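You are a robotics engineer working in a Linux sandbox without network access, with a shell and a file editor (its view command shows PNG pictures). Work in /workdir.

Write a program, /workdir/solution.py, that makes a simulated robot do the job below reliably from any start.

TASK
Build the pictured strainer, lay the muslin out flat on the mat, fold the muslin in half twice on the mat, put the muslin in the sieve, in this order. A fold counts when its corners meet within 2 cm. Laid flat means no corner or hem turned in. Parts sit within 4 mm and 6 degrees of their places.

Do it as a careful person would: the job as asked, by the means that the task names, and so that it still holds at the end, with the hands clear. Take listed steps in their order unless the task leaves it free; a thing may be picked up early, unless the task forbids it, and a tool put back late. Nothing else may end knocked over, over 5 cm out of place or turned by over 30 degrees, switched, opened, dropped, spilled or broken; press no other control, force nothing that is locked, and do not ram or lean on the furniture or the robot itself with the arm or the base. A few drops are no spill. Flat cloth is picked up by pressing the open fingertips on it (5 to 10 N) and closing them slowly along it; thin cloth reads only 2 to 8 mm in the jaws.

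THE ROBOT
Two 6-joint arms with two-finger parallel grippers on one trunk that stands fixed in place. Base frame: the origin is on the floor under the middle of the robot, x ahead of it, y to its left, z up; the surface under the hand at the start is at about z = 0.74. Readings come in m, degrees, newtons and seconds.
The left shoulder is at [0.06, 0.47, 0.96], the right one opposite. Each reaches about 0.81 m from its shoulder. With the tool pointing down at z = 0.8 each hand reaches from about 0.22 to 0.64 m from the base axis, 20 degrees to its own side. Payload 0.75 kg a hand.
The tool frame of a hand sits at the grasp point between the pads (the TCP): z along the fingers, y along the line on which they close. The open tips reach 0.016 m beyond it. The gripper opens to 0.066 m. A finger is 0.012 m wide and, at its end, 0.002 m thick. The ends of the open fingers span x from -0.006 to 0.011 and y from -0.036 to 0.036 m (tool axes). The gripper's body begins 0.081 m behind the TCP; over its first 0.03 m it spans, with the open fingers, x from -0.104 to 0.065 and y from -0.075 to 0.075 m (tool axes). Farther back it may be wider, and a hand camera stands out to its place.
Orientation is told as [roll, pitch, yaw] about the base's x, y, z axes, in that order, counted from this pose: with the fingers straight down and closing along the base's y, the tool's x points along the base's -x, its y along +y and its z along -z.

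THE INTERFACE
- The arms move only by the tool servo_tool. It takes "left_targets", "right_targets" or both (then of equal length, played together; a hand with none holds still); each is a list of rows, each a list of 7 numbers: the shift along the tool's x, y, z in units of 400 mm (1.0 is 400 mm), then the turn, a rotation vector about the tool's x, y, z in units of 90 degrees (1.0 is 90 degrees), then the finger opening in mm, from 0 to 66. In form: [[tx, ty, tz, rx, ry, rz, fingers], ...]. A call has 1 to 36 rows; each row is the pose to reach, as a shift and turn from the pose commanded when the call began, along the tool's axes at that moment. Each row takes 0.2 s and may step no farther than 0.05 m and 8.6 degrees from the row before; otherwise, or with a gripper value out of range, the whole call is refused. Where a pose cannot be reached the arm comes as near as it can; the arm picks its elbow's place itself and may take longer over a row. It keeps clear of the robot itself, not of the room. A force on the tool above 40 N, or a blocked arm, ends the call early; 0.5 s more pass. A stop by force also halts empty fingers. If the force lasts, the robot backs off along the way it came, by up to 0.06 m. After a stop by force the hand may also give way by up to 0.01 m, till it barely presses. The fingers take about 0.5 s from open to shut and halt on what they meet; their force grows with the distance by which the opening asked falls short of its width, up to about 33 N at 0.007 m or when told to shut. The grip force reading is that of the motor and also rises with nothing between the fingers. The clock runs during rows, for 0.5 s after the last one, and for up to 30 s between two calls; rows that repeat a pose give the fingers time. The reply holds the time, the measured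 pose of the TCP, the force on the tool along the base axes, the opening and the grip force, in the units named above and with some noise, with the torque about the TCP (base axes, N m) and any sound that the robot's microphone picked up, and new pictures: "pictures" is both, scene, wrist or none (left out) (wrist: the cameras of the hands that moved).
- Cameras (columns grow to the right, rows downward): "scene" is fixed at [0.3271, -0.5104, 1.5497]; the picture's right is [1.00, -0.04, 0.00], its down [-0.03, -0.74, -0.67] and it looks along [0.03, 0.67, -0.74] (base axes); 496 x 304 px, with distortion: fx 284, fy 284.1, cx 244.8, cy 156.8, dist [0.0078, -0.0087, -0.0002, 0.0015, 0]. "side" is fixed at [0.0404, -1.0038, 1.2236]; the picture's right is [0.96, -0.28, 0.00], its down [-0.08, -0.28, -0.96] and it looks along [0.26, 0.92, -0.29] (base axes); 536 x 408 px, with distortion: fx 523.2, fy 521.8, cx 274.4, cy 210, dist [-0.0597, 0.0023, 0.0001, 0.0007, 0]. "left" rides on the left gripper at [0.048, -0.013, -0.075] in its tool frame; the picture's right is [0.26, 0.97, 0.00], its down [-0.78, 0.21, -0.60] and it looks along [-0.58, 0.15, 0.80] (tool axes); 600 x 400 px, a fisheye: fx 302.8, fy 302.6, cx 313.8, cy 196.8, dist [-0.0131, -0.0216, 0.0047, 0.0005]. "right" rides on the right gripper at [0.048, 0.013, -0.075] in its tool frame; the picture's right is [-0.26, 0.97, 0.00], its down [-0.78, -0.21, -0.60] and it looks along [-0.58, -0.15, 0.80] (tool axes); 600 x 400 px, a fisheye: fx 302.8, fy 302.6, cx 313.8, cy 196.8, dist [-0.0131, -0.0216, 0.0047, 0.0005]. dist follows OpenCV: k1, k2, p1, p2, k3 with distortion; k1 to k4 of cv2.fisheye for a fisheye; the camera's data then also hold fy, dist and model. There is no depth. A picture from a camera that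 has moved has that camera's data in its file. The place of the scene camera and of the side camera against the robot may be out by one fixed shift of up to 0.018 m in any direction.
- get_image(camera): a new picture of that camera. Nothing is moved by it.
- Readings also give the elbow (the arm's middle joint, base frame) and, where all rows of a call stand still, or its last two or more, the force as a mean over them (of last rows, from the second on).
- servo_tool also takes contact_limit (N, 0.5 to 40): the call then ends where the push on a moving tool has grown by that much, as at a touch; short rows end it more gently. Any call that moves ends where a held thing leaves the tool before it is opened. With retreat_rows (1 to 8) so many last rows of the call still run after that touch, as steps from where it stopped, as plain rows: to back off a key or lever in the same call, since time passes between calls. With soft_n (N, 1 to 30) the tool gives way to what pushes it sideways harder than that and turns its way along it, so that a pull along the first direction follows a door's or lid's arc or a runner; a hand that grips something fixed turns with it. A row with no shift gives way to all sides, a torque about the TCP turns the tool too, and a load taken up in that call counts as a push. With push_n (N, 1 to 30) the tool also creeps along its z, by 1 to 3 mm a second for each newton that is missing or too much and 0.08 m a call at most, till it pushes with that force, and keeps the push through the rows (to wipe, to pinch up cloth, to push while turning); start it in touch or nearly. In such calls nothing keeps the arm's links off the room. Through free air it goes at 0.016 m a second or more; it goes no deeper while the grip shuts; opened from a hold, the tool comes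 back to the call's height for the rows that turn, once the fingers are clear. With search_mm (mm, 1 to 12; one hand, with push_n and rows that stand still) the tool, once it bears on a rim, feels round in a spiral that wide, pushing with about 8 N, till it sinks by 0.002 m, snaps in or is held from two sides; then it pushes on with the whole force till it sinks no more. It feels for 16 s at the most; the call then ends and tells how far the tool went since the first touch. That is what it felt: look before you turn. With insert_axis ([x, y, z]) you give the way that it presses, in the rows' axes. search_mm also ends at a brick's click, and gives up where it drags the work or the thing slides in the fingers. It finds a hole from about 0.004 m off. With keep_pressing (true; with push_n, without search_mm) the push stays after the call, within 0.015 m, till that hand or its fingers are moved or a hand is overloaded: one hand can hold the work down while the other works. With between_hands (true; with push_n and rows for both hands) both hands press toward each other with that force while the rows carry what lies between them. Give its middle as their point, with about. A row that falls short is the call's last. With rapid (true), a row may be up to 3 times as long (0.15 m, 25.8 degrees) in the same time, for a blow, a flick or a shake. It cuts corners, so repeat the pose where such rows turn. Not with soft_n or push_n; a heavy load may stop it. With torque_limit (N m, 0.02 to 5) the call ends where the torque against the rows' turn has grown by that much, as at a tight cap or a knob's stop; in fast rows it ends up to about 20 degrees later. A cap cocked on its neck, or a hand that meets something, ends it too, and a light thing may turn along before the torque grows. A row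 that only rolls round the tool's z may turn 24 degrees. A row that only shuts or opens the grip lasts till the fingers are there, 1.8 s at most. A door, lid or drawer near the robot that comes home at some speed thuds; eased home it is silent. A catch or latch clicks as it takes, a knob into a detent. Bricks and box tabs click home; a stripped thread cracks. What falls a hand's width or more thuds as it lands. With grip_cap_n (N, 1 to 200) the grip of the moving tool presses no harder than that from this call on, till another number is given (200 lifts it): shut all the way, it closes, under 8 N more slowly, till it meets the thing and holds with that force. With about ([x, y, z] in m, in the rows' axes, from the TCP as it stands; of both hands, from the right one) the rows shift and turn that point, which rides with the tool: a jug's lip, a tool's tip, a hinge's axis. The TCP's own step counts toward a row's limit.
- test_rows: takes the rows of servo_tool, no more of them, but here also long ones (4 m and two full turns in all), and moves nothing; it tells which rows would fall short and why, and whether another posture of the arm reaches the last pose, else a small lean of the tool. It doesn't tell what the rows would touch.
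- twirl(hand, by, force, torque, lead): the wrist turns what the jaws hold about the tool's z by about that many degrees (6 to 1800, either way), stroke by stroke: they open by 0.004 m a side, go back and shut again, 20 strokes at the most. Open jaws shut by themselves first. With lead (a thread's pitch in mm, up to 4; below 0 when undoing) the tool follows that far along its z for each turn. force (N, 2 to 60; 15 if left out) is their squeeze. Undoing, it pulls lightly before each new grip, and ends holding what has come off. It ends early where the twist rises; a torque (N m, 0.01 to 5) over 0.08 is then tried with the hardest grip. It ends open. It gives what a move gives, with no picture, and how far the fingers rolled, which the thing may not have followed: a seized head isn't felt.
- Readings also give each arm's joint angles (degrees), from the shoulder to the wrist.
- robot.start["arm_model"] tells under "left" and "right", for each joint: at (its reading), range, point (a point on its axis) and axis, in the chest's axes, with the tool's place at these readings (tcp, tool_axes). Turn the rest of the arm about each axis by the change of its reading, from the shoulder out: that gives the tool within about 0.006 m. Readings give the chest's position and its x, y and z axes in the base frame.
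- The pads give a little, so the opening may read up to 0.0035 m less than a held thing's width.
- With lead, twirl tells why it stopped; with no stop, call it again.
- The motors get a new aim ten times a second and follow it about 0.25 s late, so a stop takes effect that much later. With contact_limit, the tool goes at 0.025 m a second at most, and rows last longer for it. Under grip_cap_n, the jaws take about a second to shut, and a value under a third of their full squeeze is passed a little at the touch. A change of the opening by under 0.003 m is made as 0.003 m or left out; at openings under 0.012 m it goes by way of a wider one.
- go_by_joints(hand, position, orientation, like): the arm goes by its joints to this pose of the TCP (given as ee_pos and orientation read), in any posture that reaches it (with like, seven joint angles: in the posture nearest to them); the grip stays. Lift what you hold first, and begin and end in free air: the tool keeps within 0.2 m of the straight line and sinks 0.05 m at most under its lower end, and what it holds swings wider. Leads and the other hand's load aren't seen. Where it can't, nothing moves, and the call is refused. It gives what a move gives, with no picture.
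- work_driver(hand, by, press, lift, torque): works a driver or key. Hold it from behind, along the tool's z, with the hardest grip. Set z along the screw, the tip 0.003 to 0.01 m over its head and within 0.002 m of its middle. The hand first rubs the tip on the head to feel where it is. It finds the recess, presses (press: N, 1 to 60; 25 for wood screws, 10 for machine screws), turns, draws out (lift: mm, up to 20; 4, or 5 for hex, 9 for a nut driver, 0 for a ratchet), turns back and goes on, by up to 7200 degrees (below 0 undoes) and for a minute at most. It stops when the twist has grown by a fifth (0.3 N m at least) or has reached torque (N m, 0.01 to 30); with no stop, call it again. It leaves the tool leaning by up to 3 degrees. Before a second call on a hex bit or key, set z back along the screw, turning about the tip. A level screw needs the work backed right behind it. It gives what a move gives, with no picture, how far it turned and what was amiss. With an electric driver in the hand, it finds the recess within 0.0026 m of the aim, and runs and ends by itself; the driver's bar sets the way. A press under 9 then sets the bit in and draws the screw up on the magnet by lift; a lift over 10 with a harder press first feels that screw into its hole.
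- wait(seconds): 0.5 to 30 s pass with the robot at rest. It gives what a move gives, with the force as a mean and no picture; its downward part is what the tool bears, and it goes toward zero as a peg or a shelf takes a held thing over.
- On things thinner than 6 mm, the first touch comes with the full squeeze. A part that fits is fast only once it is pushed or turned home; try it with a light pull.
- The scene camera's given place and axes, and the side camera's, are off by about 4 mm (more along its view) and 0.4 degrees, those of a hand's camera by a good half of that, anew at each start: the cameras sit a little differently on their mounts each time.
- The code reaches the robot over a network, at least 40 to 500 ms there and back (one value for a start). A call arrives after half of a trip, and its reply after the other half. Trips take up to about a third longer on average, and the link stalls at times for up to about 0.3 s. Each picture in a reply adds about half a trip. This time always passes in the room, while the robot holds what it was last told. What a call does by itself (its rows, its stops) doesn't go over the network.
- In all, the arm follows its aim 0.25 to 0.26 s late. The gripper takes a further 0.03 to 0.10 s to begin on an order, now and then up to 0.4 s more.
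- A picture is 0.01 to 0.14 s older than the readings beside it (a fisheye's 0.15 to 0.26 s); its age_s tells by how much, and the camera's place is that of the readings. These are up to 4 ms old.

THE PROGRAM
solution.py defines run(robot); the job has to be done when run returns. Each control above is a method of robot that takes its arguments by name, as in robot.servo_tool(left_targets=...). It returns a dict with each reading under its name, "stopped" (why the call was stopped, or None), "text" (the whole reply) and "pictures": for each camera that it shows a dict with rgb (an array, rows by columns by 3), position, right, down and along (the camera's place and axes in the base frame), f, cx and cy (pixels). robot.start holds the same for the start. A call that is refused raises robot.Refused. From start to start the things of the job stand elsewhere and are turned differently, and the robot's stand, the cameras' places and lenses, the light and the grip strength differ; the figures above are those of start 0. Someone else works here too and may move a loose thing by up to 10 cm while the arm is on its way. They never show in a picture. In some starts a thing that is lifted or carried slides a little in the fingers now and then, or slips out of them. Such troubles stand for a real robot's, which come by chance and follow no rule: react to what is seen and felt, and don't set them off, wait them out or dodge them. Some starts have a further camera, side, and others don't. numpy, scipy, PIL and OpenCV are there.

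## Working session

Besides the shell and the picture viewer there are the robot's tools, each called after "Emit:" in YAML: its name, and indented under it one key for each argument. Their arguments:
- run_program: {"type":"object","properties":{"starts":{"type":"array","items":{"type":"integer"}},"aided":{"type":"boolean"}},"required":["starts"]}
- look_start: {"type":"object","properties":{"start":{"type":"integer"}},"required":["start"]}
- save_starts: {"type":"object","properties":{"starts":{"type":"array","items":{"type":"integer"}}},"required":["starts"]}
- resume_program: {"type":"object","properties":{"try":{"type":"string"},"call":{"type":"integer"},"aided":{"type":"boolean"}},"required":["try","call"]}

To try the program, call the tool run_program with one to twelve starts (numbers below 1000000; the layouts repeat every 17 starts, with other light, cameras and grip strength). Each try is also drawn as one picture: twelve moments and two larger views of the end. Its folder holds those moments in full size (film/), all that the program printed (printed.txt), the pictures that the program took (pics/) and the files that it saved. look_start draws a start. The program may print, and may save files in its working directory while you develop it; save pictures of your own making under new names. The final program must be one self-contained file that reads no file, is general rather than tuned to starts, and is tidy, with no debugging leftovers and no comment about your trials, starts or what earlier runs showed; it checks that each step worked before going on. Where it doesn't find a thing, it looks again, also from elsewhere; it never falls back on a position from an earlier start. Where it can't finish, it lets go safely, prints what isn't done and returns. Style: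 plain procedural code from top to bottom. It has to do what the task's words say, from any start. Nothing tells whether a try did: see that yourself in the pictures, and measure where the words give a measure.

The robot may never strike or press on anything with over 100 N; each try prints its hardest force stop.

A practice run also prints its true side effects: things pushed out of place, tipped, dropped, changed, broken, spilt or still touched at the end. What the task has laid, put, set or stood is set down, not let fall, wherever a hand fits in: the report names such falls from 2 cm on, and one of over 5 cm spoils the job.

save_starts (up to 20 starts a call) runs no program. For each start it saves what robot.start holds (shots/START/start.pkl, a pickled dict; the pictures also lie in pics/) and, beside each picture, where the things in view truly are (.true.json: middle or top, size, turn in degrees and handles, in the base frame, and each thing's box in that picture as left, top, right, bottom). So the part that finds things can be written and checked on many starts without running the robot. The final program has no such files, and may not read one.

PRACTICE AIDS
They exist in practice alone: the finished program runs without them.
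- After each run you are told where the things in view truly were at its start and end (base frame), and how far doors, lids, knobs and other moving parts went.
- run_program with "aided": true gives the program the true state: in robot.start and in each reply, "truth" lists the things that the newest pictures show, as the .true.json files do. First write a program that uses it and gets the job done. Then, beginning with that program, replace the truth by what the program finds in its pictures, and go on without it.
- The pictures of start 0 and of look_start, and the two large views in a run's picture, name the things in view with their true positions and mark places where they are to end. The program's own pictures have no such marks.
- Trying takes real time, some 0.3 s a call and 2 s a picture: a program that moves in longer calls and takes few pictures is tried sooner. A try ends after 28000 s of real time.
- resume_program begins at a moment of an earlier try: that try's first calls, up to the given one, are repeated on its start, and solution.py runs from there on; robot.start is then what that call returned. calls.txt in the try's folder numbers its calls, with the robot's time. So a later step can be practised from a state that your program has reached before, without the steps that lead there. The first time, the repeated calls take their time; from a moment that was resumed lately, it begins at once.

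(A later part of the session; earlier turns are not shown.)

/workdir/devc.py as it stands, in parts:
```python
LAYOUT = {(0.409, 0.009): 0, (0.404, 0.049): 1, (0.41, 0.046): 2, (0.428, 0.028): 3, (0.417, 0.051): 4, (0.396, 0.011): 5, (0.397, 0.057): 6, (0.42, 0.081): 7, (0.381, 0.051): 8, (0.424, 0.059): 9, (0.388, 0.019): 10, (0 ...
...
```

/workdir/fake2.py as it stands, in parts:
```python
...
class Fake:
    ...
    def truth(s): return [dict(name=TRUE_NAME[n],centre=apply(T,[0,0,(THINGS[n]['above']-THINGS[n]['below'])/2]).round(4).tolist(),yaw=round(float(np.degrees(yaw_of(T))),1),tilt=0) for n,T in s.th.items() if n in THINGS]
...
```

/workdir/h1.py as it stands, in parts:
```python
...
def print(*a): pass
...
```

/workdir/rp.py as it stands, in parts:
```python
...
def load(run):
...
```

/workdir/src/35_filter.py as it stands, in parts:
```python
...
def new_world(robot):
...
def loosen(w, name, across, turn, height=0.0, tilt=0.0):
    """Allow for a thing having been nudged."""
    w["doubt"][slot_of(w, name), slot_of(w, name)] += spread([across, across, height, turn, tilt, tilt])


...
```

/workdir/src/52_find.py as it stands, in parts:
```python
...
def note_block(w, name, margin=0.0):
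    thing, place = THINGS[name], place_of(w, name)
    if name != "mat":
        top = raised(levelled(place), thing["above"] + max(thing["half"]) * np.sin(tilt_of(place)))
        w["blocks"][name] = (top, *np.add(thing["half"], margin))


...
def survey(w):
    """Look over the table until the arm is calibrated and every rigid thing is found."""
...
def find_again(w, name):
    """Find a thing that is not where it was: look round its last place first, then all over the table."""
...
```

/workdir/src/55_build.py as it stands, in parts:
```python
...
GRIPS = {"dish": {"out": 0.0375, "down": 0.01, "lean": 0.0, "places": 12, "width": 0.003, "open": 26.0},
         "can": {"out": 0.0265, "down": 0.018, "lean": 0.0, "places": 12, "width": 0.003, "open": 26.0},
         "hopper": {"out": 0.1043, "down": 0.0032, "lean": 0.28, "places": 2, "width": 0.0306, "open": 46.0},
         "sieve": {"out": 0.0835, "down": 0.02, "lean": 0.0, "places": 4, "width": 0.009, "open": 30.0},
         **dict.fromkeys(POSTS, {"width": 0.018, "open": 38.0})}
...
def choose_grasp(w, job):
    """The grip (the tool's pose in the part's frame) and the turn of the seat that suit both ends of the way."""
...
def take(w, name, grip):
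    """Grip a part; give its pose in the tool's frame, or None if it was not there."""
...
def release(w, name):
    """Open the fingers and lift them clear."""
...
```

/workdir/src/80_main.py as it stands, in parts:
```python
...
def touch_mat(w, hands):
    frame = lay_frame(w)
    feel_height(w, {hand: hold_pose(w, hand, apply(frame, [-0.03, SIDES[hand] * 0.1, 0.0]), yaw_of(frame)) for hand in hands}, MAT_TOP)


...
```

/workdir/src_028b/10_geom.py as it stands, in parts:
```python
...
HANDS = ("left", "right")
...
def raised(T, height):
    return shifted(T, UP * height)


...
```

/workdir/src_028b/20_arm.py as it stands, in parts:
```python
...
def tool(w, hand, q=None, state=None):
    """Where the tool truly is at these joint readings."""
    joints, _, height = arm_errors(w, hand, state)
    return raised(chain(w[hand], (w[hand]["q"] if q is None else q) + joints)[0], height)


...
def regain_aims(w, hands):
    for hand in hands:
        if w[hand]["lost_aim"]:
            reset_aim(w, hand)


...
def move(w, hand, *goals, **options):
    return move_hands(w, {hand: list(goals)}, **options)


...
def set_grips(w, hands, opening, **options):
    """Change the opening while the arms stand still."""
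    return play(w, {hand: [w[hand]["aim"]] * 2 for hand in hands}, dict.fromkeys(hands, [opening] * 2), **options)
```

View /workdir/v/a.png

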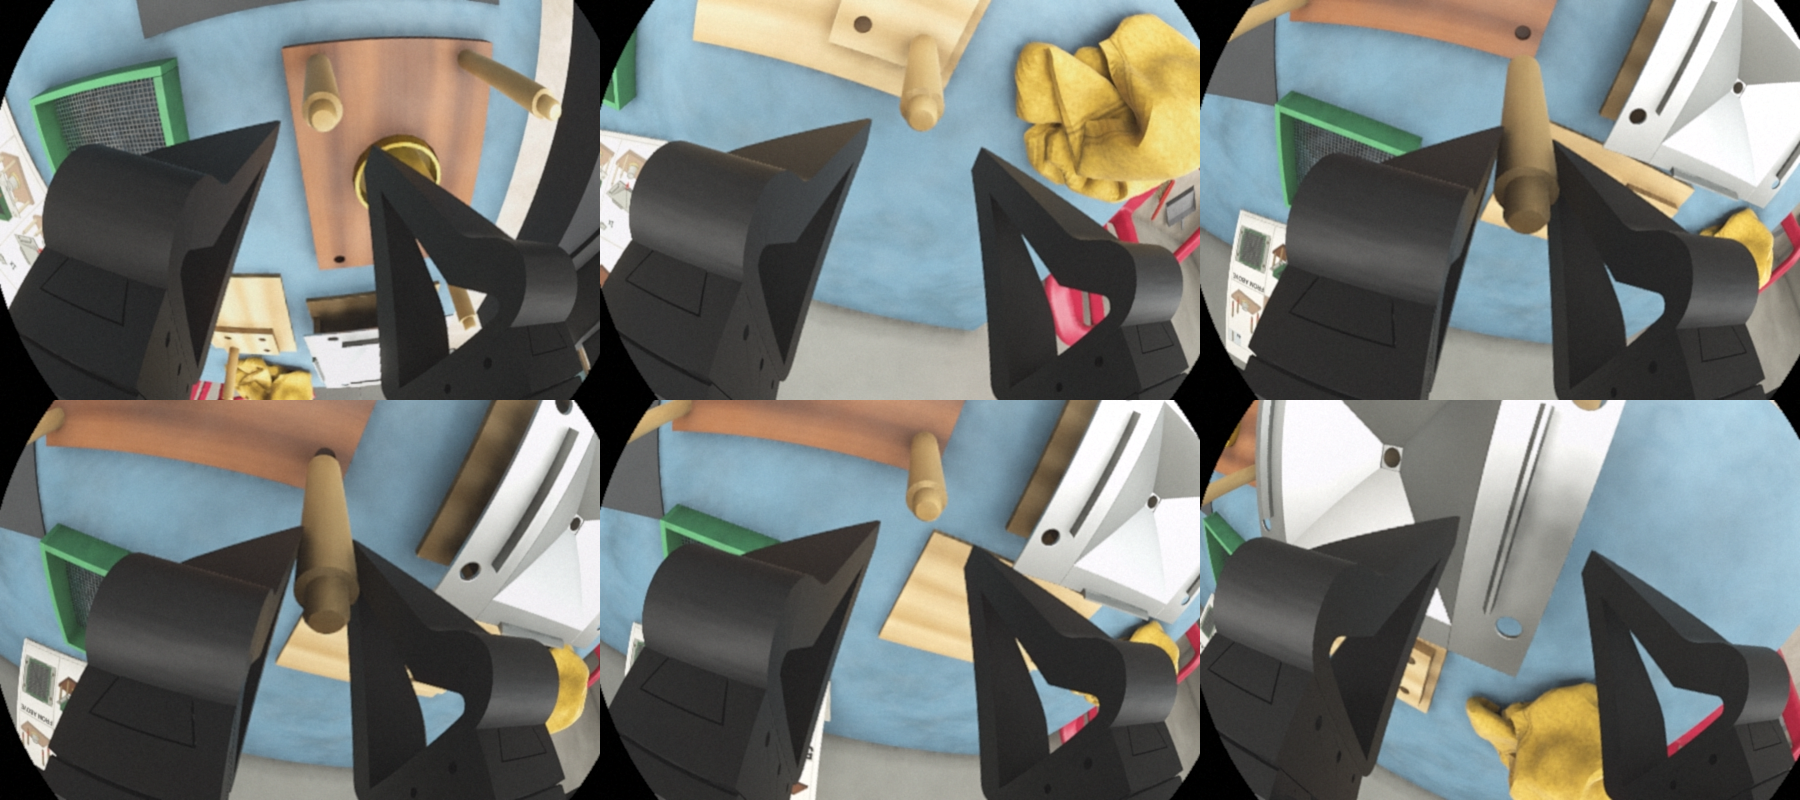

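```bash
cd /workdir; python3 - <<'E'
import cv2,glob,numpy as np
fs=sorted(glob.glob('runs/029_start18/pics/*left.png'))
sel=[f for f in fs if 136<=int(f.split('/')[-1][:3])<=149]
print(sel)
ims=[cv2.imread(f) for f in sel[:6]]
while len(ims)<6: ims.append(ims[-1]*0)
cv2.imwrite('v/a.png',np.vstack([np.hstack(ims[:3]),np.hstack(ims[3:6])]))
E
```

```text
['runs/029_start18/pics/136_left.png', 'runs/029_start18/pics/137_left.png', 'runs/029_start18/pics/138_left.png', 'runs/029_start18/pics/143_left.png', 'runs/029_start18/pics/146_left.png', 'runs/029_start18/pics/147_left.png', 'runs/029_start18/pics/149_left.png']
```

View /workdir/v/a.png

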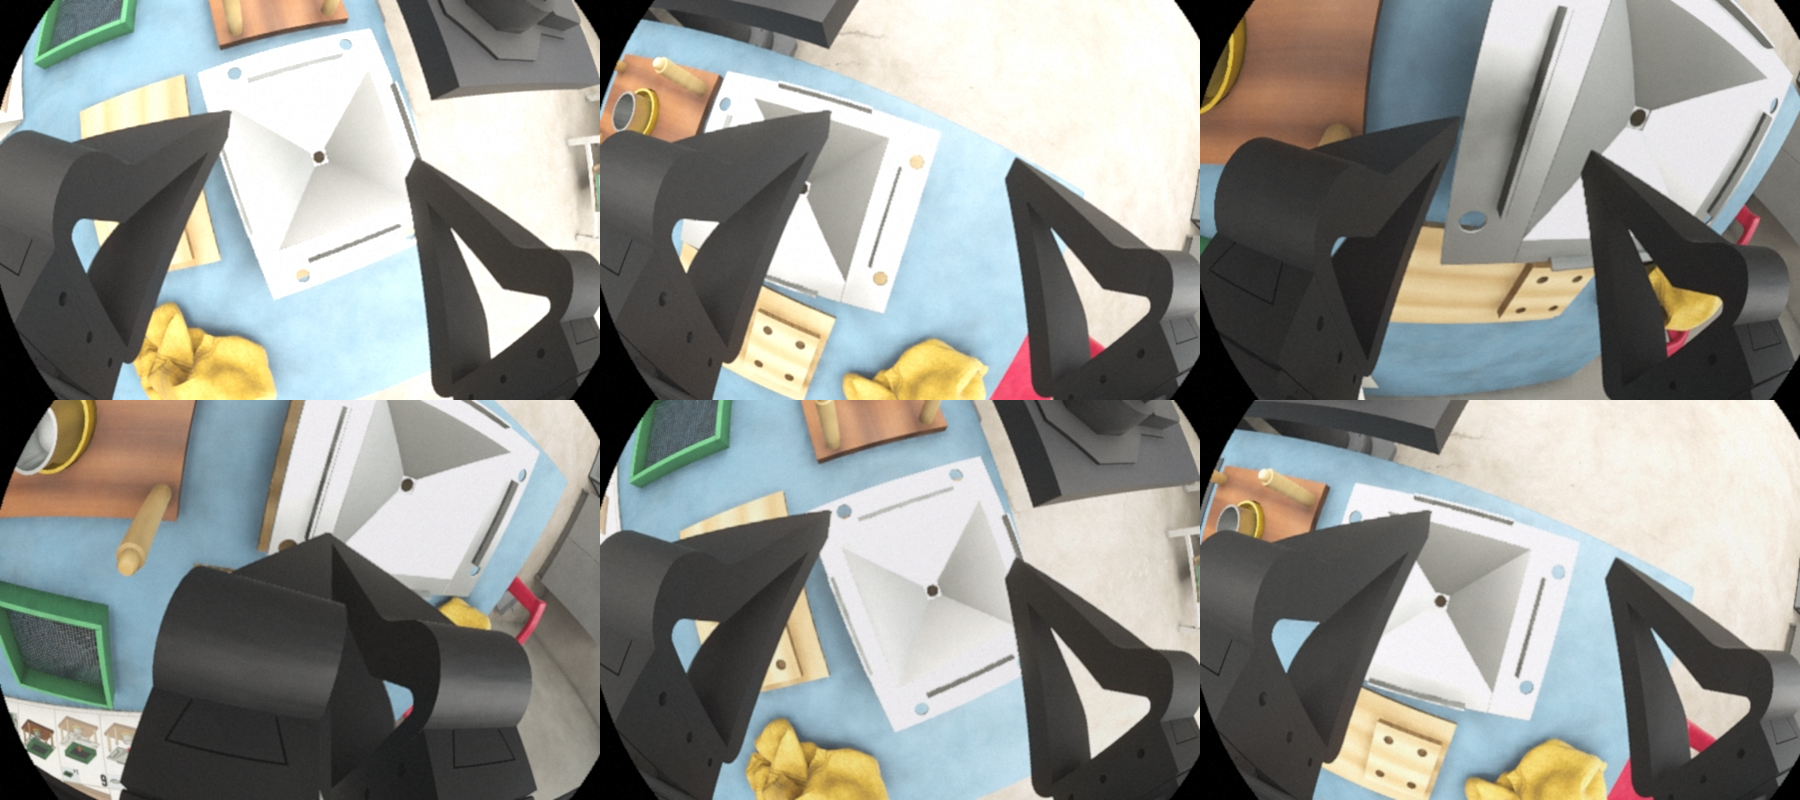

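```bash
cd /workdir; cat > h1.py <<'E'
import pickle,re,sys,numpy as np
np.set_printoptions(precision=3,suppress=True,linewidth=200)
for s in sys.argv[2:]:
    d=f'runs/{sys.argv[1]}_start{s}'
    start,L=pickle.load(open(d+'/log.pkl','rb'))
    txt=open(d+'/log.txt').read()
    ns=[int(m) for m in re.findall(r'\[ *(\d+) +[\d.]+\] PART hopper',txt)]
    print('==',s)
    for i in range(ns[-1]+1,ns[-1]+13):
        n,k,r=L[i]
        if 'left_wrist_force' in r: print(i,n[:5],len(k.get('left_targets',[])),np.array(r['left_ee_pos']),r['left_orientation'],'F',r['left_wrist_force'],'T',r['left_wrist_torque'],r['left_opening'],r['left_grasp_force'],(r['stopped'] or '')[:20])
E
python3 h1.py 029 17 21 22 23
```

```text
== 17
107 servo 7 [0.331 0.773 0.817] [-14.4, -0.2, -0.8] F [1.1, 1.5, -0.8] T [-0.05, 0.07, 0.0] 0.0464 0.1 
108 servo 5 [0.331 0.774 0.818] [-14.4, -0.3, -0.7] F [0.8, 1.4, 0.1] T [-0.08, 0.07, -0.01] 0.0464 0.2 
109 servo 2 [0.331 0.774 0.818] [-14.3, -0.3, -0.7] F [1.8, 1.2, 1.9] T [0.0, 0.14, -0.03] 0.0293 33.1 
110 servo 12 [0.331 0.774 0.886] [-14.1, -0.1, -0.4] F [0.0, 0.7, -2.7] T [0.19, -0.01, 0.0] 0.0293 33.0 
111 servo 18 [0.333 0.461 0.951] [-14.4, -1.2, 0.0] F [1.5, 0.5, -0.8] T [0.2, 0.12, -0.05] 0.0293 32.7 
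112 servo 8 [0.332 0.459 0.893] [-14.3, -1.5, -0.4] F [0.8, 0.0, -0.8] T [0.18, 0.1, -0.01] 0.0293 32.9 
113 servo 5 [0.333 0.46  0.887] [-14.4, -1.4, -0.1] F [1.0, 0.1, -1.5] T [0.21, -0.07, 0.01] 0.0293 32.7 
114 servo 5 [0.334 0.46  0.887] [-14.3, -1.7, -0.4] F [0.3, -0.1, -2.2] T [0.2, -0.03, -0.01] 0.0293 32.7 
115 servo 5 [0.332 0.46  0.887] [-14.3, -1.5, -0.1] F [0.2, 1.0, -1.5] T [0.22, 0.04, -0.02] 0.0293 33.3 
116 servo 5 [0.332 0.46  0.887] [-14.3, -1.5, -0.1] F [0.8, -0.2, -1.4] T [0.21, 0.02, 0.01] 0.0293 32.9 
117 servo 5 [0.332 0.46  0.887] [-14.4, -1.5, -0.1] F [-0.3, -0.8, -3.2] T [0.25, -0.09, -0.01] 0.0293 32.7 
118 servo 8 [0.332 0.46  0.875] [-14.4, -1.5, -0.2] F [-0.9, 0.3, -2.0] T [0.2, -0.05, 0.0] 0.0293 32.9 
== 21
124 servo 8 [0.343 0.581 0.821] [16.4, -1.6, -1.4] F [-1.1, 0.3, -1.4] T [0.01, -0.01, 0.0] 0.0462 0.1 
125 servo 2 [0.343 0.581 0.821] [16.4, -1.6, -1.4] F [-1.4, 0.3, -0.5] T [-0.12, 0.15, 0.09] 0.0294 30.3 
126 servo 12 [0.342 0.581 0.889] [16.3, -1.3, -1.4] F [-0.6, 0.3, -2.9] T [-0.21, -0.04, -0.02] 0.0294 29.7 
127 servo 18 [0.307 0.262 0.95 ] [15.8, -1.5, 1.6] F [-0.6, 1.1, -2.5] T [-0.24, 0.0, -0.04] 0.0294 29.9 
128 servo 8 [0.309 0.257 0.893] [15.4, -1.3, 1.6] F [0.0, 0.0, -2.4] T [-0.22, -0.04, -0.02] 0.0294 29.8 
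129 servo 5 [0.309 0.258 0.888] [15.1, -1.4, 1.3] F [-1.7, 2.7, -3.1] T [-0.34, -0.09, -0.03] 0.0294 29.8 
130 servo 5 [0.309 0.259 0.887] [15.6, -1.4, 1.4] F [1.5, 0.2, -2.7] T [-0.23, -0.02, 0.01] 0.0294 29.9 
131 servo 5 [0.31  0.259 0.887] [15.4, -1.4, 1.4] F [0.3, -2.5, -2.0] T [-0.26, 0.0, 0.0] 0.0294 29.7 
132 servo 8 [0.31  0.259 0.877] [15.1, -1.6, 1.4] F [0.9, -0.4, -1.4] T [-0.09, 0.03, 0.01] 0.0294 29.9 
133 servo 7 [0.31  0.259 0.872] [15.4, -1.7, 1.6] F [0.6, -0.3, 0.6] T [0.28, -0.01, 0.06] 0.0294 29.9 
134 servo 2 [0.31  0.259 0.872] [15.3, -1.7, 1.6] F [0.8, -1.4, -0.3] T [0.08, 0.05, -0.01] 0.0454 0.0 
135 servo 8 [0.309 0.26  0.93 ] [15.4, -1.9, 1.9] F [-0.3, 0.6, -1.4] T [-0.05, -0.02, -0.02] 0.0454 0.0 
== 22
150 servo 8 [0.311 0.534 0.818] [16.2, -0.3, 0.3] F [-0.4, 1.0, -0.9] T [-0.02, -0.1, -0.02] 0.0459 0.1 
151 servo 2 [0.311 0.534 0.819] [16.3, -0.3, 0.2] F [-0.4, -1.3, 0.5] T [-0.11, -0.07, -0.04] 0.0296 33.0 
152 servo 12 [0.31  0.534 0.888] [16.2, -0.2, 0.5] F [-1.7, -0.2, -2.4] T [-0.22, -0.04, -0.01] 0.0292 32.6 
153 servo 17 [0.337 0.281 0.95 ] [16.8, -0.3, 3.2] F [-0.9, -0.8, -2.8] T [-0.19, -0.01, -0.02] 0.0292 33.0 
154 servo 8 [0.337 0.278 0.892] [15.9, 0.2, 3.5] F [-0.3, 0.0, -2.5] T [-0.18, 0.03, 0.01] 0.0292 33.0 
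155 servo 5 [0.339 0.279 0.887] [15.8, 0.2, 3.4] F [3.0, -1.5, -1.5] T [-0.13, 0.01, 0.02] 0.0292 32.7 
156 servo 5 [0.338 0.28  0.887] [15.9, 0.3, 3.4] F [1.4, 0.0, -0.5] T [-0.11, 0.06, 0.04] 0.0292 32.2 
157 servo 5 [0.337 0.28  0.887] [16.1, 0.4, 3.5] F [-0.2, 0.8, -3.1] T [-0.24, -0.11, -0.03] 0.0292 33.5 
158 servo 5 [0.338 0.278 0.888] [15.8, 0.1, 3.3] F [0.3, -1.9, -2.5] T [-0.15, -0.04, -0.01] 0.0292 33.1 
159 servo 5 [0.337 0.279 0.888] [16.0, 0.3, 3.3] F [0.1, -0.1, -2.4] T [-0.11, 0.07, 0.01] 0.0292 32.7 
160 servo 8 [0.337 0.28  0.876] [15.9, 0.2, 3.3] F [-0.7, 0.4, -2.4] T [-0.26, -0.07, 0.03] 0.0292 32.6 
161 servo 6 [0.337 0.28  0.871] [16.1, -0.1, 3.5] F [-1.6, 0.4, 1.1] T [0.31, -0.09, 0.06] 0.0292 32.6 
== 23
116 servo 7 [0.332 0.532 0.819] [14.7, 2.0, 5.5] F [-0.7, -0.2, -1.4] T [-0.01, -0.05, -0.04] 0.0464 0.1 
117 servo 2 [0.332 0.532 0.819] [14.6, 2.0, 5.6] F [-0.7, 0.8, 0.1] T [-0.12, -0.1, -0.03] 0.0293 32.9 
118 servo 12 [0.334 0.528 0.888] [13.5, 2.0, 5.1] F [0.9, 0.4, -1.7] T [-0.16, 0.08, 0.01] 0.0293 32.9 
119 servo 17 [0.311 0.256 0.953] [15.7, 3.6, 1.8] F [0.0, -0.8, -1.2] T [-0.1, 0.02, 0.01] 0.0293 33.0 
120 servo 8 [0.311 0.257 0.895] [15.7, 3.8, 2.6] F [0.3, -1.9, -2.3] T [-0.14, 0.01, -0.01] 0.0293 32.9 
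121 servo 5 [0.312 0.258 0.889] [15.8, 3.6, 2.6] F [-1.0, 0.9, -3.2] T [-0.27, -0.05, -0.01] 0.0293 33.0 
122 servo 5 [0.312 0.257 0.889] [15.9, 3.9, 2.6] F [0.7, -0.3, -1.8] T [-0.13, -0.01, 0.04] 0.0293 32.8 
123 servo 5 [0.314 0.256 0.89 ] [15.5, 3.4, 2.6] F [0.4, -0.1, -2.1] T [-0.26, -0.13, -0.04] 0.0293 33.2 
124 servo 5 [0.313 0.257 0.89 ] [15.6, 3.5, 2.8] F [0.2, 0.4, -1.8] T [-0.14, -0.01, 0.02] 0.0293 33.3 
125 servo 5 [0.313 0.257 0.89 ] [15.7, 3.6, 2.8] F [1.6, -0.5, -2.5] T [-0.16, 0.06, 0.0] 0.0293 32.5 
126 servo 8 [0.313 0.257 0.878] [15.6, 3.5, 2.7] F [1.4, -0.6, -1.5] T [-0.15, 0.03, 0.0] 0.0293 32.9 
127 servo 7 [0.314 0.258 0.874] [16.0, 3.4, 2.8] F [0.8, -0.1, -0.1] T [0.14, 0.04, -0.02] 0.0293 33.5 
```

```bash
cd /workdir; cat src/80_main.py; cat > t13.py <<'E'

GEOM = [(.28, .001), (.2, .0005), (.14, -.0005), (.1, -.0015), (.06, -.002), (.14, -.003), (.1, .0)]
def hz(w):
    t = truth(w, "tin hopper")
    return (round(t[0]["centre"][2] * 1e3 - 784), t[0]["tilt"]) if t else None
def run(robot):
    w = new_world(robot); w["true_base"] = truth(w, "strainer base")[0]; v = LAYOUT[tuple(truth(w, "mat")[0]["centre"][:2])]
    regain_aims(w, HANDS); survey(w); touch_mat(w, ["left"])
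    job = {"part": "hopper", "on": "base", "at": (0, 0, 0.104), "depth": 0.011}
    for k in range(5):
        lean, h = GEOM[(v + k) % len(GEOM)]
        GRIPS["hopper"].update(lean=lean, down=-h + .0155 * np.sin(lean))
        w["blocks"].pop("hopper", None); grip, turn = choose_grasp(w, job); note_block(w, "hopper")
        held = take(w, "hopper", grip)
        if held is None: print("RES", lean, h, "not taken"); find_again(w, "hopper"); continue
        T = tool(w, "left"); o = w["left"]["opening"]; f = w["reply"]["left_grasp_force"]
        move(w, "left", raised(T, .013), step=.005, pictures="wrist"); z0 = hz(w); out = [(round(f), z0)]
        for cap in (27, 23, 20, 17, 14, 11):
            if cap > f - 1: continue
            if hz(w) is None or hz(w)[1] > 1: break
            set_grips(w, ["left"], 0.0, grip_cap_n=cap, pictures="wrist"); out.append((round(w["reply"]["left_grasp_force"]), hz(w)))
        print("RES", lean, h, "open %.1f" % (o * 1e3), out)
        regain_aims(w, ["left"]); move(w, "left", raised(T, .001), step=.005); set_grips(w, ["left"], 44., grip_cap_n=200); release(w, "hopper"); note_block(w, "hopper"); loosen(w, "hopper", .003, .02)
E
./mk t13.py
```

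```text
# ---------------------------------------------------------------- the job

def touch_mat(w, hands):
    frame = lay_frame(w)
    feel_height(w, {hand: hold_pose(w, hand, apply(frame, [-0.03, SIDES[hand] * 0.1, 0.0]), yaw_of(frame)) for hand in hands}, MAT_TOP)


def turn_to_mat(w):
    """Calibrate both arms on the mat, by sight and by touch."""
    for name in ["dish", "can", *POSTS]:
        w["blocks"].pop(name, None)
    w["cloth_limit"] = footprint("base", place_of(w, "base"))[:, 1].min()
    recheck(w, "mat", 0.36)
    middle = place_of(w, "mat")[:3, 3]
    for turn, distance, least in ((1.0, 0.33, 0.55), (-1.75, 0.4, 0.42)):
        poses = {hand: watch_pose(w, hand, middle, SIDES[hand] * turn, distance, least) for hand in HANDS}
        for view in watch(w, {hand: T for hand, T in poses.items() if T is not None}):
            observe(w, view, "mat", mat_shape)
    touch_mat(w, HANDS)
```

Emit:
run_program:
  starts: [17,18,19,20,22,23,24,25]
  aided: true

```text
start 17: the program ran to its end; ended at 192 s after 82 calls; force stops 0; side effects: none; picture: runs/030_start17/film.png
truly, at the start (base frame, m): strainer base middle [0.334, 0.348, 0.748], turned -89.0 degrees; drip dish middle [0.591, 0.543, 0.76], turned -85.0 degrees; catch can middle [0.506, 0.57, 0.774], turned -85.0 degrees; strainer post middle [0.512, 0.686, 0.81], turned -85.0 degrees; strainer post middle [0.516, 0.642, 0.81], turned -85.0 degrees; strainer post middle [0.572, 0.692, 0.81], turned -85.0 degrees; strainer post middle [0.576, 0.647, 0.81], turned -85.0 degrees; tin hopper middle [0.332, 0.662, 0.784], turned -89.0 degrees; sieve middle [0.544, 0.367, 0.757], turned -97.0 degrees; muslin middle [0.555, -0.253, 0.754], its own corners [[0.544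, -0.183, 0.741], [0.49, -0.228, 0.741], [0.584, -0.291, 0.767], [0.629, -0.221, 0.741]], 22% lying open; mat top [0.409, 0.009, 0.744], turned -74.0 degrees; sieve top [0.544, 0.367, 0.744], turned -97.0 degrees; mat middle [0.409, 0.009, 0.742], turned -74.0 degrees; hopper board middle [0.332, 0.662, 0.772], turned -89.0 degrees; leg board middle [0.549, 0.604, 0.75], turned -85.0 degrees
truly, at the end (base frame, m): strainer base middle [0.334, 0.348, 0.748], turned -89.0 degrees; drip dish middle [0.591, 0.543, 0.76], turned -85.0 degrees; catch can middle [0.506, 0.57, 0.774], turned -85.0 degrees; strainer post middle [0.512, 0.686, 0.81], turned -85.0 degrees; strainer post middle [0.516, 0.642, 0.81], turned -85.0 degrees; strainer post middle [0.572, 0.692, 0.81], turned -85.0 degrees; strainer post middle [0.576, 0.647, 0.81], turned -85.0 degrees; tin hopper middle [0.329, 0.662, 0.784], turned -90.0 degrees; sieve middle [0.544, 0.367, 0.757], turned -97.0 degrees; muslin middle [0.555, -0.253, 0.754], its own corners [[0.544, -0.183, 0.741], [0.49, -0.228, 0.741], [0.584, -0.291, 0.767], [0.629, -0.221, 0.741]], 22% lying open; mat top [0.409, 0.009, 0.744], turned -74.0 degrees; sieve top [0.544, 0.367, 0.744], turned -97.0 degrees; hopper board middle [0.333, 0.662, 0.772], turned -89.0 degrees; yellow t-shirt middle [0.542, 0.881, 0.773], its own corners (two of the hem, then the upper outer ends) [[0.557, 0.925, 0.741], [0.562, 0.87, 0.741], [0.561, 0.782, 0.741], [0.491, 0.926, 0.741]], the middle of its top edge [0.54, 0.851, 0.797], 19% lying open; leg board middle [0.549, 0.604, 0.75], turned -85.0 degrees
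wall 413 cpu 34 [ 78 185.1] RES 0.06 -0.002 open 28.9 [(33, (10, 0)), (33, (10, 0)), (20, (9, 0)), (21, (9, 0)), (17, (9, 0)), (13, (9, 0)), (13, (8, 0))]

start 18: the program ran to its end; ended at 163 s after 67 calls; force stops 0; side effects: none; picture: runs/030_start18/film.png
truly, at the start (base frame, m): strainer base middle [0.338, 0.353, 0.748], turned -87.0 degrees; drip dish middle [0.583, 0.548, 0.76], turned -91.0 degrees; catch can middle [0.502, 0.585, 0.774], turned -91.0 degrees; strainer post middle [0.521, 0.7, 0.81], turned -91.0 degrees; strainer post middle [0.52, 0.655, 0.81], turned -91.0 degrees; strainer post middle [0.581, 0.699, 0.81], turned -91.0 degrees; strainer post middle [0.58, 0.654, 0.81], turned -91.0 degrees; tin hopper middle [0.335, 0.661, 0.784], turned -85.0 degrees; sieve middle [0.57, 0.355, 0.757], turned -97.0 degrees; muslin middle [0.555, -0.253, 0.754], its own corners [[0.544, -0.183, 0.741], [0.49, -0.228, 0.741], [0.584, -0.291, 0.767], [0.629, -0.221, 0.741]], 22% lying open; mat top [0.404, 0.049, 0.744], turned -87.0 degrees; sieve top [0.57, 0.355, 0.744], turned -97.0 degrees; mat middle [0.404, 0.049, 0.742], turned -87.0 degrees; hopper board middle [0.335, 0.661, 0.772], turned -85.0 degrees; yellow t-shirt middle [0.542, 0.881, 0.773], its own corners (two of the hem, then the upper outer ends) [[0.557, 0.925, 0.741], [0.562, 0.87, 0.741], [0.561, 0.782, 0.741], [0.491, 0.926, 0.741]], the middle of its top edge [0.54, 0.851, 0.797], 19% lying open
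truly, at the end (base frame, m): strainer base middle [0.338, 0.353, 0.748], turned -87.0 degrees; drip dish middle [0.583, 0.548, 0.76], turned -91.0 degrees; catch can middle [0.502, 0.585, 0.774], turned -91.0 degrees; strainer post middle [0.521, 0.7, 0.81], turned -91.0 degrees; strainer post middle [0.52, 0.655, 0.81], turned -91.0 degrees; strainer post middle [0.581, 0.699, 0.81], turned -91.0 degrees; strainer post middle [0.58, 0.654, 0.81], turned -91.0 degrees; tin hopper middle [0.332, 0.678, 0.784], turned -86.0 degrees; sieve middle [0.57, 0.355, 0.757], turned -97.0 degrees; muslin middle [0.555, -0.253, 0.754], its own corners [[0.544, -0.183, 0.741], [0.49, -0.228, 0.741], [0.584, -0.291, 0.767], [0.629, -0.221, 0.741]], 22% lying open; mat top [0.404, 0.049, 0.744], turned -87.0 degrees; sieve top [0.57, 0.355, 0.744], turned -97.0 degrees; hopper board middle [0.335, 0.661, 0.772], turned -85.0 degrees; yellow t-shirt middle [0.542, 0.881, 0.773], its own corners (two of the hem, then the upper outer ends) [[0.557, 0.925, 0.741], [0.562, 0.87, 0.741], [0.561, 0.782, 0.741], [0.491, 0.926, 0.741]], the middle of its top edge [0.54, 0.851, 0.797], 19% lying open; leg board middle [0.549, 0.614, 0.75], turned -91.0 degrees
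wall 378 cpu 34 [ 67 163.2] locate hopper 22 304 [ 0.3398  0.6738  0.8081  1.6213 -0.0036 -0.002 ]

start 19: the program ran to its end; ended at 199 s after 85 calls; force stops 0; side effects: none; picture: runs/030_start19/film.png
truly, at the start (base frame, m): strainer base middle [0.298, 0.404, 0.748], turned -93.0 degrees; drip dish middle [0.596, 0.55, 0.76], turned -85.0 degrees; catch can middle [0.511, 0.578, 0.774], turned -85.0 degrees; strainer post middle [0.517, 0.694, 0.81], turned -85.0 degrees; strainer post middle [0.521, 0.649, 0.81], turned -85.0 degrees; strainer post middle [0.577, 0.699, 0.81], turned -85.0 degrees; strainer post middle [0.581, 0.654, 0.81], turned -85.0 degrees; tin hopper middle [0.342, 0.697, 0.784], turned -93.0 degrees; sieve middle [0.535, 0.376, 0.757], turned -98.0 degrees; muslin middle [0.555, -0.253, 0.754], its own corners [[0.544, -0.183, 0.741], [0.49, -0.228, 0.741], [0.584, -0.291, 0.767], [0.629, -0.221, 0.741]], 22% lying open; mat top [0.41, 0.046, 0.744], turned -109.0 degrees; sieve top [0.535, 0.376, 0.744], turned -98.0 degrees; mat middle [0.41, 0.046, 0.742], turned -109.0 degrees; hopper board middle [0.342, 0.697, 0.772], turned -93.0 degrees
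truly, at the end (base frame, m): strainer base middle [0.298, 0.404, 0.748], turned -93.0 degrees; drip dish middle [0.596, 0.55, 0.76], turned -85.0 degrees; catch can middle [0.511, 0.578, 0.774], turned -85.0 degrees; strainer post middle [0.517, 0.694, 0.81], turned -85.0 degrees; strainer post middle [0.521, 0.649, 0.81], turned -85.0 degrees; strainer post middle [0.577, 0.699, 0.81], turned -85.0 degrees; strainer post middle [0.581, 0.654, 0.81], turned -85.0 degrees; tin hopper middle [0.342, 0.708, 0.784], turned -91.0 degrees; sieve middle [0.535, 0.376, 0.757], turned -98.0 degrees; muslin middle [0.555, -0.253, 0.754], its own corners [[0.544, -0.183, 0.741], [0.49, -0.228, 0.741], [0.584, -0.291, 0.767], [0.629, -0.221, 0.741]], 22% lying open; mat top [0.41, 0.046, 0.744], turned -109.0 degrees; sieve top [0.535, 0.376, 0.744], turned -98.0 degrees; hopper board middle [0.342, 0.698, 0.772], turned -92.0 degrees; leg board middle [0.554, 0.612, 0.75], turned -85.0 degrees; yellow t-shirt middle [0.542, 0.881, 0.773], its own corners (two of the hem, then the upper outer ends) [[0.557, 0.925, 0.741], [0.562, 0.87, 0.741], [0.561, 0.782, 0.741], [0.491, 0.926, 0.741]], the middle of its top edge [0.54, 0.851, 0.797], 19% lying open
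wall 447 cpu 35 [ 81 191.3] RES 0.1 0.0 open 29.3 [(29, (10, 1)), (29, (10, 1)), (29, (10, 1)), (18, (10, 1)), (18, (10, 1)), (15, (11, 1)), (11, (4, 4))]

start 20: the program ran to its end; ended at 213 s after 82 calls; force stops 0; side effects: none; picture: runs/030_start20/film.png
truly, at the start (base frame, m): strainer base middle [0.322, 0.379, 0.748], turned -101.0 degrees; drip dish middle [0.576, 0.545, 0.76], turned -90.0 degrees; catch can middle [0.494, 0.58, 0.774], turned -90.0 degrees; strainer post middle [0.51, 0.695, 0.81], turned -90.0 degrees; strainer post middle [0.51, 0.65, 0.81], turned -90.0 degrees; strainer post middle [0.57, 0.695, 0.81], turned -90.0 degrees; strainer post middle [0.57, 0.65, 0.81], turned -90.0 degrees; tin hopper middle [0.322, 0.697, 0.784], turned -91.0 degrees; sieve middle [0.553, 0.385, 0.757], turned -94.0 degrees; muslin middle [0.555, -0.253, 0.754], its own corners [[0.544, -0.183, 0.741], [0.49, -0.228, 0.741], [0.584, -0.291, 0.767], [0.629, -0.221, 0.741]], 22% lying open; mat top [0.428, 0.028, 0.744], turned -97.0 degrees; sieve top [0.553, 0.385, 0.744], turned -94.0 degrees; mat middle [0.428, 0.028, 0.742], turned -97.0 degrees; hopper board middle [0.322, 0.697, 0.772], turned -91.0 degrees; leg board middle [0.54, 0.61, 0.75], turned -90.0 degrees
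truly, at the end (base frame, m): strainer base middle [0.322, 0.379, 0.748], turned -101.0 degrees; drip dish middle [0.576, 0.545, 0.76], turned -90.0 degrees; catch can middle [0.494, 0.58, 0.774], turned -90.0 degrees; strainer post middle [0.51, 0.695, 0.81], turned -90.0 degrees; strainer post middle [0.51, 0.65, 0.81], turned -90.0 degrees; strainer post middle [0.57, 0.695, 0.81], turned -90.0 degrees; strainer post middle [0.57, 0.65, 0.81], turned -90.0 degrees; tin hopper middle [0.323, 0.701, 0.784], turned -90.0 degrees; sieve middle [0.553, 0.385, 0.757], turned -94.0 degrees; muslin middle [0.555, -0.253, 0.754], its own corners [[0.544, -0.183, 0.741], [0.49, -0.228, 0.741], [0.584, -0.291, 0.767], [0.629, -0.221, 0.741]], 22% lying open; mat top [0.428, 0.028, 0.744], turned -97.0 degrees; sieve top [0.553, 0.385, 0.744], turned -94.0 degrees; hopper board middle [0.322, 0.698, 0.772], turned -91.0 degrees; leg board middle [0.54, 0.61, 0.75], turned -90.0 degrees; yellow t-shirt middle [0.542, 0.881, 0.773], its own corners (two of the hem, then the upper outer ends) [[0.557, 0.925, 0.741], [0.562, 0.87, 0.741], [0.561, 0.782, 0.741], [0.491, 0.926, 0.741]], the middle of its top edge [0.54, 0.851, 0.797], 19% lying open
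wall 457 cpu 34 [ 78 205.2] RES 0.28 0.001 open 29.4 [(33, (10, 0)), (33, (10, 0)), (20, (4, 3))]

start 22: the program ran to its end; ended at 185 s after 78 calls; force stops 0; side effects: none; picture: runs/030_start22/film.png
truly, at the start (base frame, m): strainer base middle [0.332, 0.385, 0.748], turned -89.0 degrees; drip dish middle [0.584, 0.542, 0.76], turned -94.0 degrees; catch can middle [0.504, 0.583, 0.774], turned -94.0 degrees; strainer post middle [0.528, 0.697, 0.81], turned -94.0 degrees; strainer post middle [0.525, 0.652, 0.81], turned -94.0 degrees; strainer post middle [0.588, 0.692, 0.81], turned -94.0 degrees; strainer post middle [0.585, 0.647, 0.81], turned -94.0 degrees; tin hopper middle [0.314, 0.655, 0.784], turned -90.0 degrees; sieve middle [0.532, 0.363, 0.757], turned -87.0 degrees; muslin middle [0.555, -0.253, 0.754], its own corners [[0.544, -0.183, 0.741], [0.49, -0.228, 0.741], [0.584, -0.291, 0.767], [0.629, -0.221, 0.741]], 22% lying open; mat top [0.396, 0.011, 0.744], turned -77.0 degrees; sieve top [0.532, 0.363, 0.744], turned -87.0 degrees; mat middle [0.396, 0.011, 0.742], turned -77.0 degrees; hopper board middle [0.314, 0.655, 0.772], turned -90.0 degrees; yellow t-shirt middle [0.542, 0.881, 0.773], its own corners (two of the hem, then the upper outer ends) [[0.557, 0.925, 0.741], [0.562, 0.87, 0.741], [0.561, 0.782, 0.741], [0.491, 0.926, 0.741]], the middle of its top edge [0.54, 0.851, 0.797], 19% lying open
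truly, at the end (base frame, m): strainer base middle [0.332, 0.385, 0.748], turned -89.0 degrees; drip dish middle [0.584, 0.542, 0.76], turned -94.0 degrees; catch can middle [0.504, 0.583, 0.774], turned -94.0 degrees; strainer post middle [0.528, 0.697, 0.81], turned -94.0 degrees; strainer post middle [0.525, 0.652, 0.81], turned -94.0 degrees; strainer post middle [0.588, 0.692, 0.81], turned -94.0 degrees; strainer post middle [0.585, 0.647, 0.81], turned -94.0 degrees; tin hopper middle [0.316, 0.657, 0.784], turned -89.0 degrees; sieve middle [0.532, 0.363, 0.757], turned -87.0 degrees; muslin middle [0.555, -0.253, 0.754], its own corners [[0.544, -0.183, 0.741], [0.49, -0.228, 0.741], [0.584, -0.291, 0.767], [0.629, -0.221, 0.741]], 22% lying open; mat top [0.396, 0.011, 0.744], turned -77.0 degrees; sieve top [0.532, 0.363, 0.744], turned -87.0 degrees; hopper board middle [0.314, 0.655, 0.772], turned -90.0 degrees; yellow t-shirt middle [0.542, 0.881, 0.773], its own corners (two of the hem, then the upper outer ends) [[0.557, 0.925, 0.741], [0.562, 0.87, 0.741], [0.561, 0.782, 0.741], [0.491, 0.926, 0.741]], the middle of its top edge [0.54, 0.851, 0.797], 19% lying open; leg board middle [0.552, 0.61, 0.75], turned -94.0 degrees
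wall 394 cpu 31 [ 74 178.7] RES 0.14 -0.0005 open 29.2 [(33, (10, 0)), (32, (10, 0)), (20, (10, 0)), (20, (10, 0)), (17, (4, 3))]

start 23: the program ran to its end; ended at 171 s after 74 calls; force stops 0; side effects: none; picture: runs/030_start23/film.png
truly, at the start (base frame, m): strainer base middle [0.317, 0.357, 0.748], turned -92.0 degrees; drip dish middle [0.571, 0.547, 0.76], turned -94.0 degrees; catch can middle [0.492, 0.589, 0.774], turned -94.0 degrees; strainer post middle [0.517, 0.702, 0.81], turned -94.0 degrees; strainer post middle [0.513, 0.657, 0.81], turned -94.0 degrees; strainer post middle [0.577, 0.697, 0.81], turned -94.0 degrees; strainer post middle [0.573, 0.653, 0.81], turned -94.0 degrees; tin hopper middle [0.335, 0.638, 0.784], turned -90.0 degrees; sieve middle [0.534, 0.366, 0.757], turned -75.0 degrees; muslin middle [0.555, -0.253, 0.754], its own corners [[0.544, -0.183, 0.741], [0.49, -0.228, 0.741], [0.584, -0.291, 0.767], [0.629, -0.221, 0.741]], 22% lying open; mat top [0.397, 0.057, 0.744], turned -89.0 degrees; sieve top [0.534, 0.366, 0.744], turned -75.0 degrees; mat middle [0.397, 0.057, 0.742], turned -89.0 degrees; hopper board middle [0.335, 0.638, 0.772], turned -90.0 degrees; leg board middle [0.54, 0.615, 0.75], turned -94.0 degrees
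truly, at the end (base frame, m): strainer base middle [0.317, 0.357, 0.748], turned -92.0 degrees; drip dish middle [0.571, 0.547, 0.76], turned -94.0 degrees; catch can middle [0.492, 0.589, 0.774], turned -94.0 degrees; strainer post middle [0.517, 0.702, 0.81], turned -94.0 degrees; strainer post middle [0.513, 0.657, 0.81], turned -94.0 degrees; strainer post middle [0.577, 0.697, 0.81], turned -94.0 degrees; strainer post middle [0.573, 0.653, 0.81], turned -94.0 degrees; tin hopper middle [0.335, 0.619, 0.784], turned -90.0 degrees; sieve middle [0.534, 0.366, 0.757], turned -75.0 degrees; muslin middle [0.555, -0.253, 0.754], its own corners [[0.544, -0.183, 0.741], [0.49, -0.228, 0.741], [0.584, -0.291, 0.767], [0.629, -0.221, 0.741]], 22% lying open; mat top [0.397, 0.057, 0.744], turned -89.0 degrees; sieve top [0.534, 0.366, 0.744], turned -75.0 degrees; hopper board middle [0.335, 0.638, 0.772], turned -90.0 degrees; leg board middle [0.54, 0.615, 0.75], turned -94.0 degrees; yellow t-shirt middle [0.542, 0.881, 0.773], its own corners (two of the hem, then the upper outer ends) [[0.557, 0.925, 0.741], [0.562, 0.87, 0.741], [0.561, 0.782, 0.741], [0.491, 0.926, 0.741]], the middle of its top edge [0.54, 0.851, 0.797], 19% lying open
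wall 359 cpu 33 [ 70 164.4] RES 0.1 -0.0015 open 29.3 [(33, (11, 1)), (33, (11, 1)), (21, (11, 1)), (21, (11, 1)), (16, (12, 1)), (13, (12, 1)), (14, (12, 1))]

start 24: the program ran to its end; ended at 157 s after 65 calls; force stops 0; side effects: none; picture: runs/030_start24/film.png
truly, at the start (base frame, m): strainer base middle [0.304, 0.397, 0.748], turned -94.0 degrees; drip dish middle [0.576, 0.545, 0.76], turned -90.0 degrees; catch can middle [0.494, 0.58, 0.774], turned -90.0 degrees; strainer post middle [0.51, 0.695, 0.81], turned -90.0 degrees; strainer post middle [0.51, 0.65, 0.81], turned -90.0 degrees; strainer post middle [0.57, 0.695, 0.81], turned -90.0 degrees; strainer post middle [0.57, 0.65, 0.81], turned -90.0 degrees; tin hopper middle [0.308, 0.692, 0.784], turned -86.0 degrees; sieve middle [0.514, 0.369, 0.757], turned -96.0 degrees; muslin middle [0.555, -0.253, 0.754], its own corners [[0.544, -0.183, 0.741], [0.49, -0.228, 0.741], [0.584, -0.291, 0.767], [0.629, -0.221, 0.741]], 22% lying open; mat top [0.42, 0.081, 0.744], turned -88.0 degrees; sieve top [0.514, 0.369, 0.744], turned -96.0 degrees; mat middle [0.42, 0.081, 0.742], turned -88.0 degrees; hopper board middle [0.308, 0.692, 0.772], turned -86.0 degrees; leg board middle [0.54, 0.61, 0.75], turned -90.0 degrees
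truly, at the end (base frame, m): strainer base middle [0.304, 0.397, 0.748], turned -94.0 degrees; drip dish middle [0.576, 0.545, 0.76], turned -90.0 degrees; catch can middle [0.494, 0.58, 0.774], turned -90.0 degrees; strainer post middle [0.51, 0.695, 0.81], turned -90.0 degrees; strainer post middle [0.51, 0.65, 0.81], turned -90.0 degrees; strainer post middle [0.57, 0.695, 0.81], turned -90.0 degrees; strainer post middle [0.57, 0.65, 0.81], turned -90.0 degrees; tin hopper middle [0.305, 0.701, 0.784], turned -85.0 degrees; sieve middle [0.514, 0.369, 0.757], turned -96.0 degrees; muslin middle [0.555, -0.253, 0.754], its own corners [[0.544, -0.183, 0.741], [0.49, -0.228, 0.741], [0.584, -0.291, 0.767], [0.629, -0.221, 0.741]], 22% lying open; mat top [0.42, 0.081, 0.744], turned -88.0 degrees; sieve top [0.514, 0.369, 0.744], turned -96.0 degrees; hopper board middle [0.308, 0.693, 0.772], turned -87.0 degrees; leg board middle [0.54, 0.61, 0.75], turned -90.0 degrees; yellow t-shirt middle [0.542, 0.881, 0.773], its own corners (two of the hem, then the upper outer ends) [[0.557, 0.925, 0.741], [0.562, 0.87, 0.741], [0.561, 0.782, 0.741], [0.491, 0.926, 0.741]], the middle of its top edge [0.54, 0.851, 0.797], 19% lying open
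wall 320 cpu 31 [ 61 150.4] RES 0.06 -0.002 open 29.3 [(20, (10, 1)), (20, (10, 1)), (13, (5, 3))]

start 25: the program ran to its end; ended at 243 s after 87 calls; force stops 0; side effects: none; picture: runs/030_start25/film.png
truly, at the start (base frame, m): strainer base middle [0.311, 0.392, 0.748], turned -99.0 degrees; drip dish middle [0.596, 0.557, 0.76], turned -85.0 degrees; catch can middle [0.511, 0.585, 0.774], turned -85.0 degrees; strainer post middle [0.518, 0.701, 0.81], turned -85.0 degrees; strainer post middle [0.522, 0.656, 0.81], turned -85.0 degrees; strainer post middle [0.578, 0.706, 0.81], turned -85.0 degrees; strainer post middle [0.582, 0.661, 0.81], turned -85.0 degrees; tin hopper middle [0.318, 0.679, 0.784], turned -96.0 degrees; sieve middle [0.545, 0.365, 0.757], turned -104.0 degrees; muslin middle [0.555, -0.253, 0.754], its own corners [[0.544, -0.183, 0.741], [0.49, -0.228, 0.741], [0.584, -0.291, 0.767], [0.629, -0.221, 0.741]], 22% lying open; mat top [0.381, 0.051, 0.744], turned -83.0 degrees; sieve top [0.545, 0.365, 0.744], turned -104.0 degrees; mat middle [0.381, 0.051, 0.742], turned -83.0 degrees; hopper board middle [0.318, 0.679, 0.772], turned -96.0 degrees; yellow t-shirt middle [0.542, 0.881, 0.773], its own corners (two of the hem, then the upper outer ends) [[0.557, 0.925, 0.741], [0.562, 0.87, 0.741], [0.561, 0.782, 0.741], [0.491, 0.926, 0.741]], the middle of its top edge [0.54, 0.851, 0.797], 19% lying open
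truly, at the end (base frame, m): strainer base middle [0.311, 0.392, 0.748], turned -99.0 degrees; drip dish middle [0.596, 0.557, 0.76], turned -85.0 degrees; catch can middle [0.511, 0.585, 0.774], turned -85.0 degrees; strainer post middle [0.518, 0.701, 0.81], turned -85.0 degrees; strainer post middle [0.522, 0.656, 0.81], turned -85.0 degrees; strainer post middle [0.578, 0.706, 0.81], turned -85.0 degrees; strainer post middle [0.582, 0.661, 0.81], turned -85.0 degrees; tin hopper middle [0.313, 0.681, 0.784], turned -95.0 degrees; sieve middle [0.545, 0.365, 0.757], turned -104.0 degrees; muslin middle [0.555, -0.253, 0.754], its own corners [[0.544, -0.183, 0.741], [0.49, -0.228, 0.741], [0.584, -0.291, 0.767], [0.629, -0.221, 0.741]], 22% lying open; mat top [0.381, 0.051, 0.744], turned -83.0 degrees; sieve top [0.545, 0.365, 0.744], turned -104.0 degrees; hopper board middle [0.318, 0.679, 0.772], turned -96.0 degrees; leg board middle [0.555, 0.619, 0.75], turned -85.0 degrees; yellow t-shirt middle [0.542, 0.881, 0.773], its own corners (two of the hem, then the upper outer ends) [[0.557, 0.925, 0.741], [0.562, 0.87, 0.741], [0.561, 0.782, 0.741], [0.491, 0.926, 0.741]], the middle of its top edge [0.54, 0.851, 0.797], 19% lying open
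wall 514 cpu 47 [ 83 234.4] RES 0.14 -0.003 open 29.2 [(33, (13, 1)), (33, (13, 1)), (21, (13, 1)), (21, (13, 1)), (17, (13, 1)), (13, (13, 1)), (14, (13, 1))]
```

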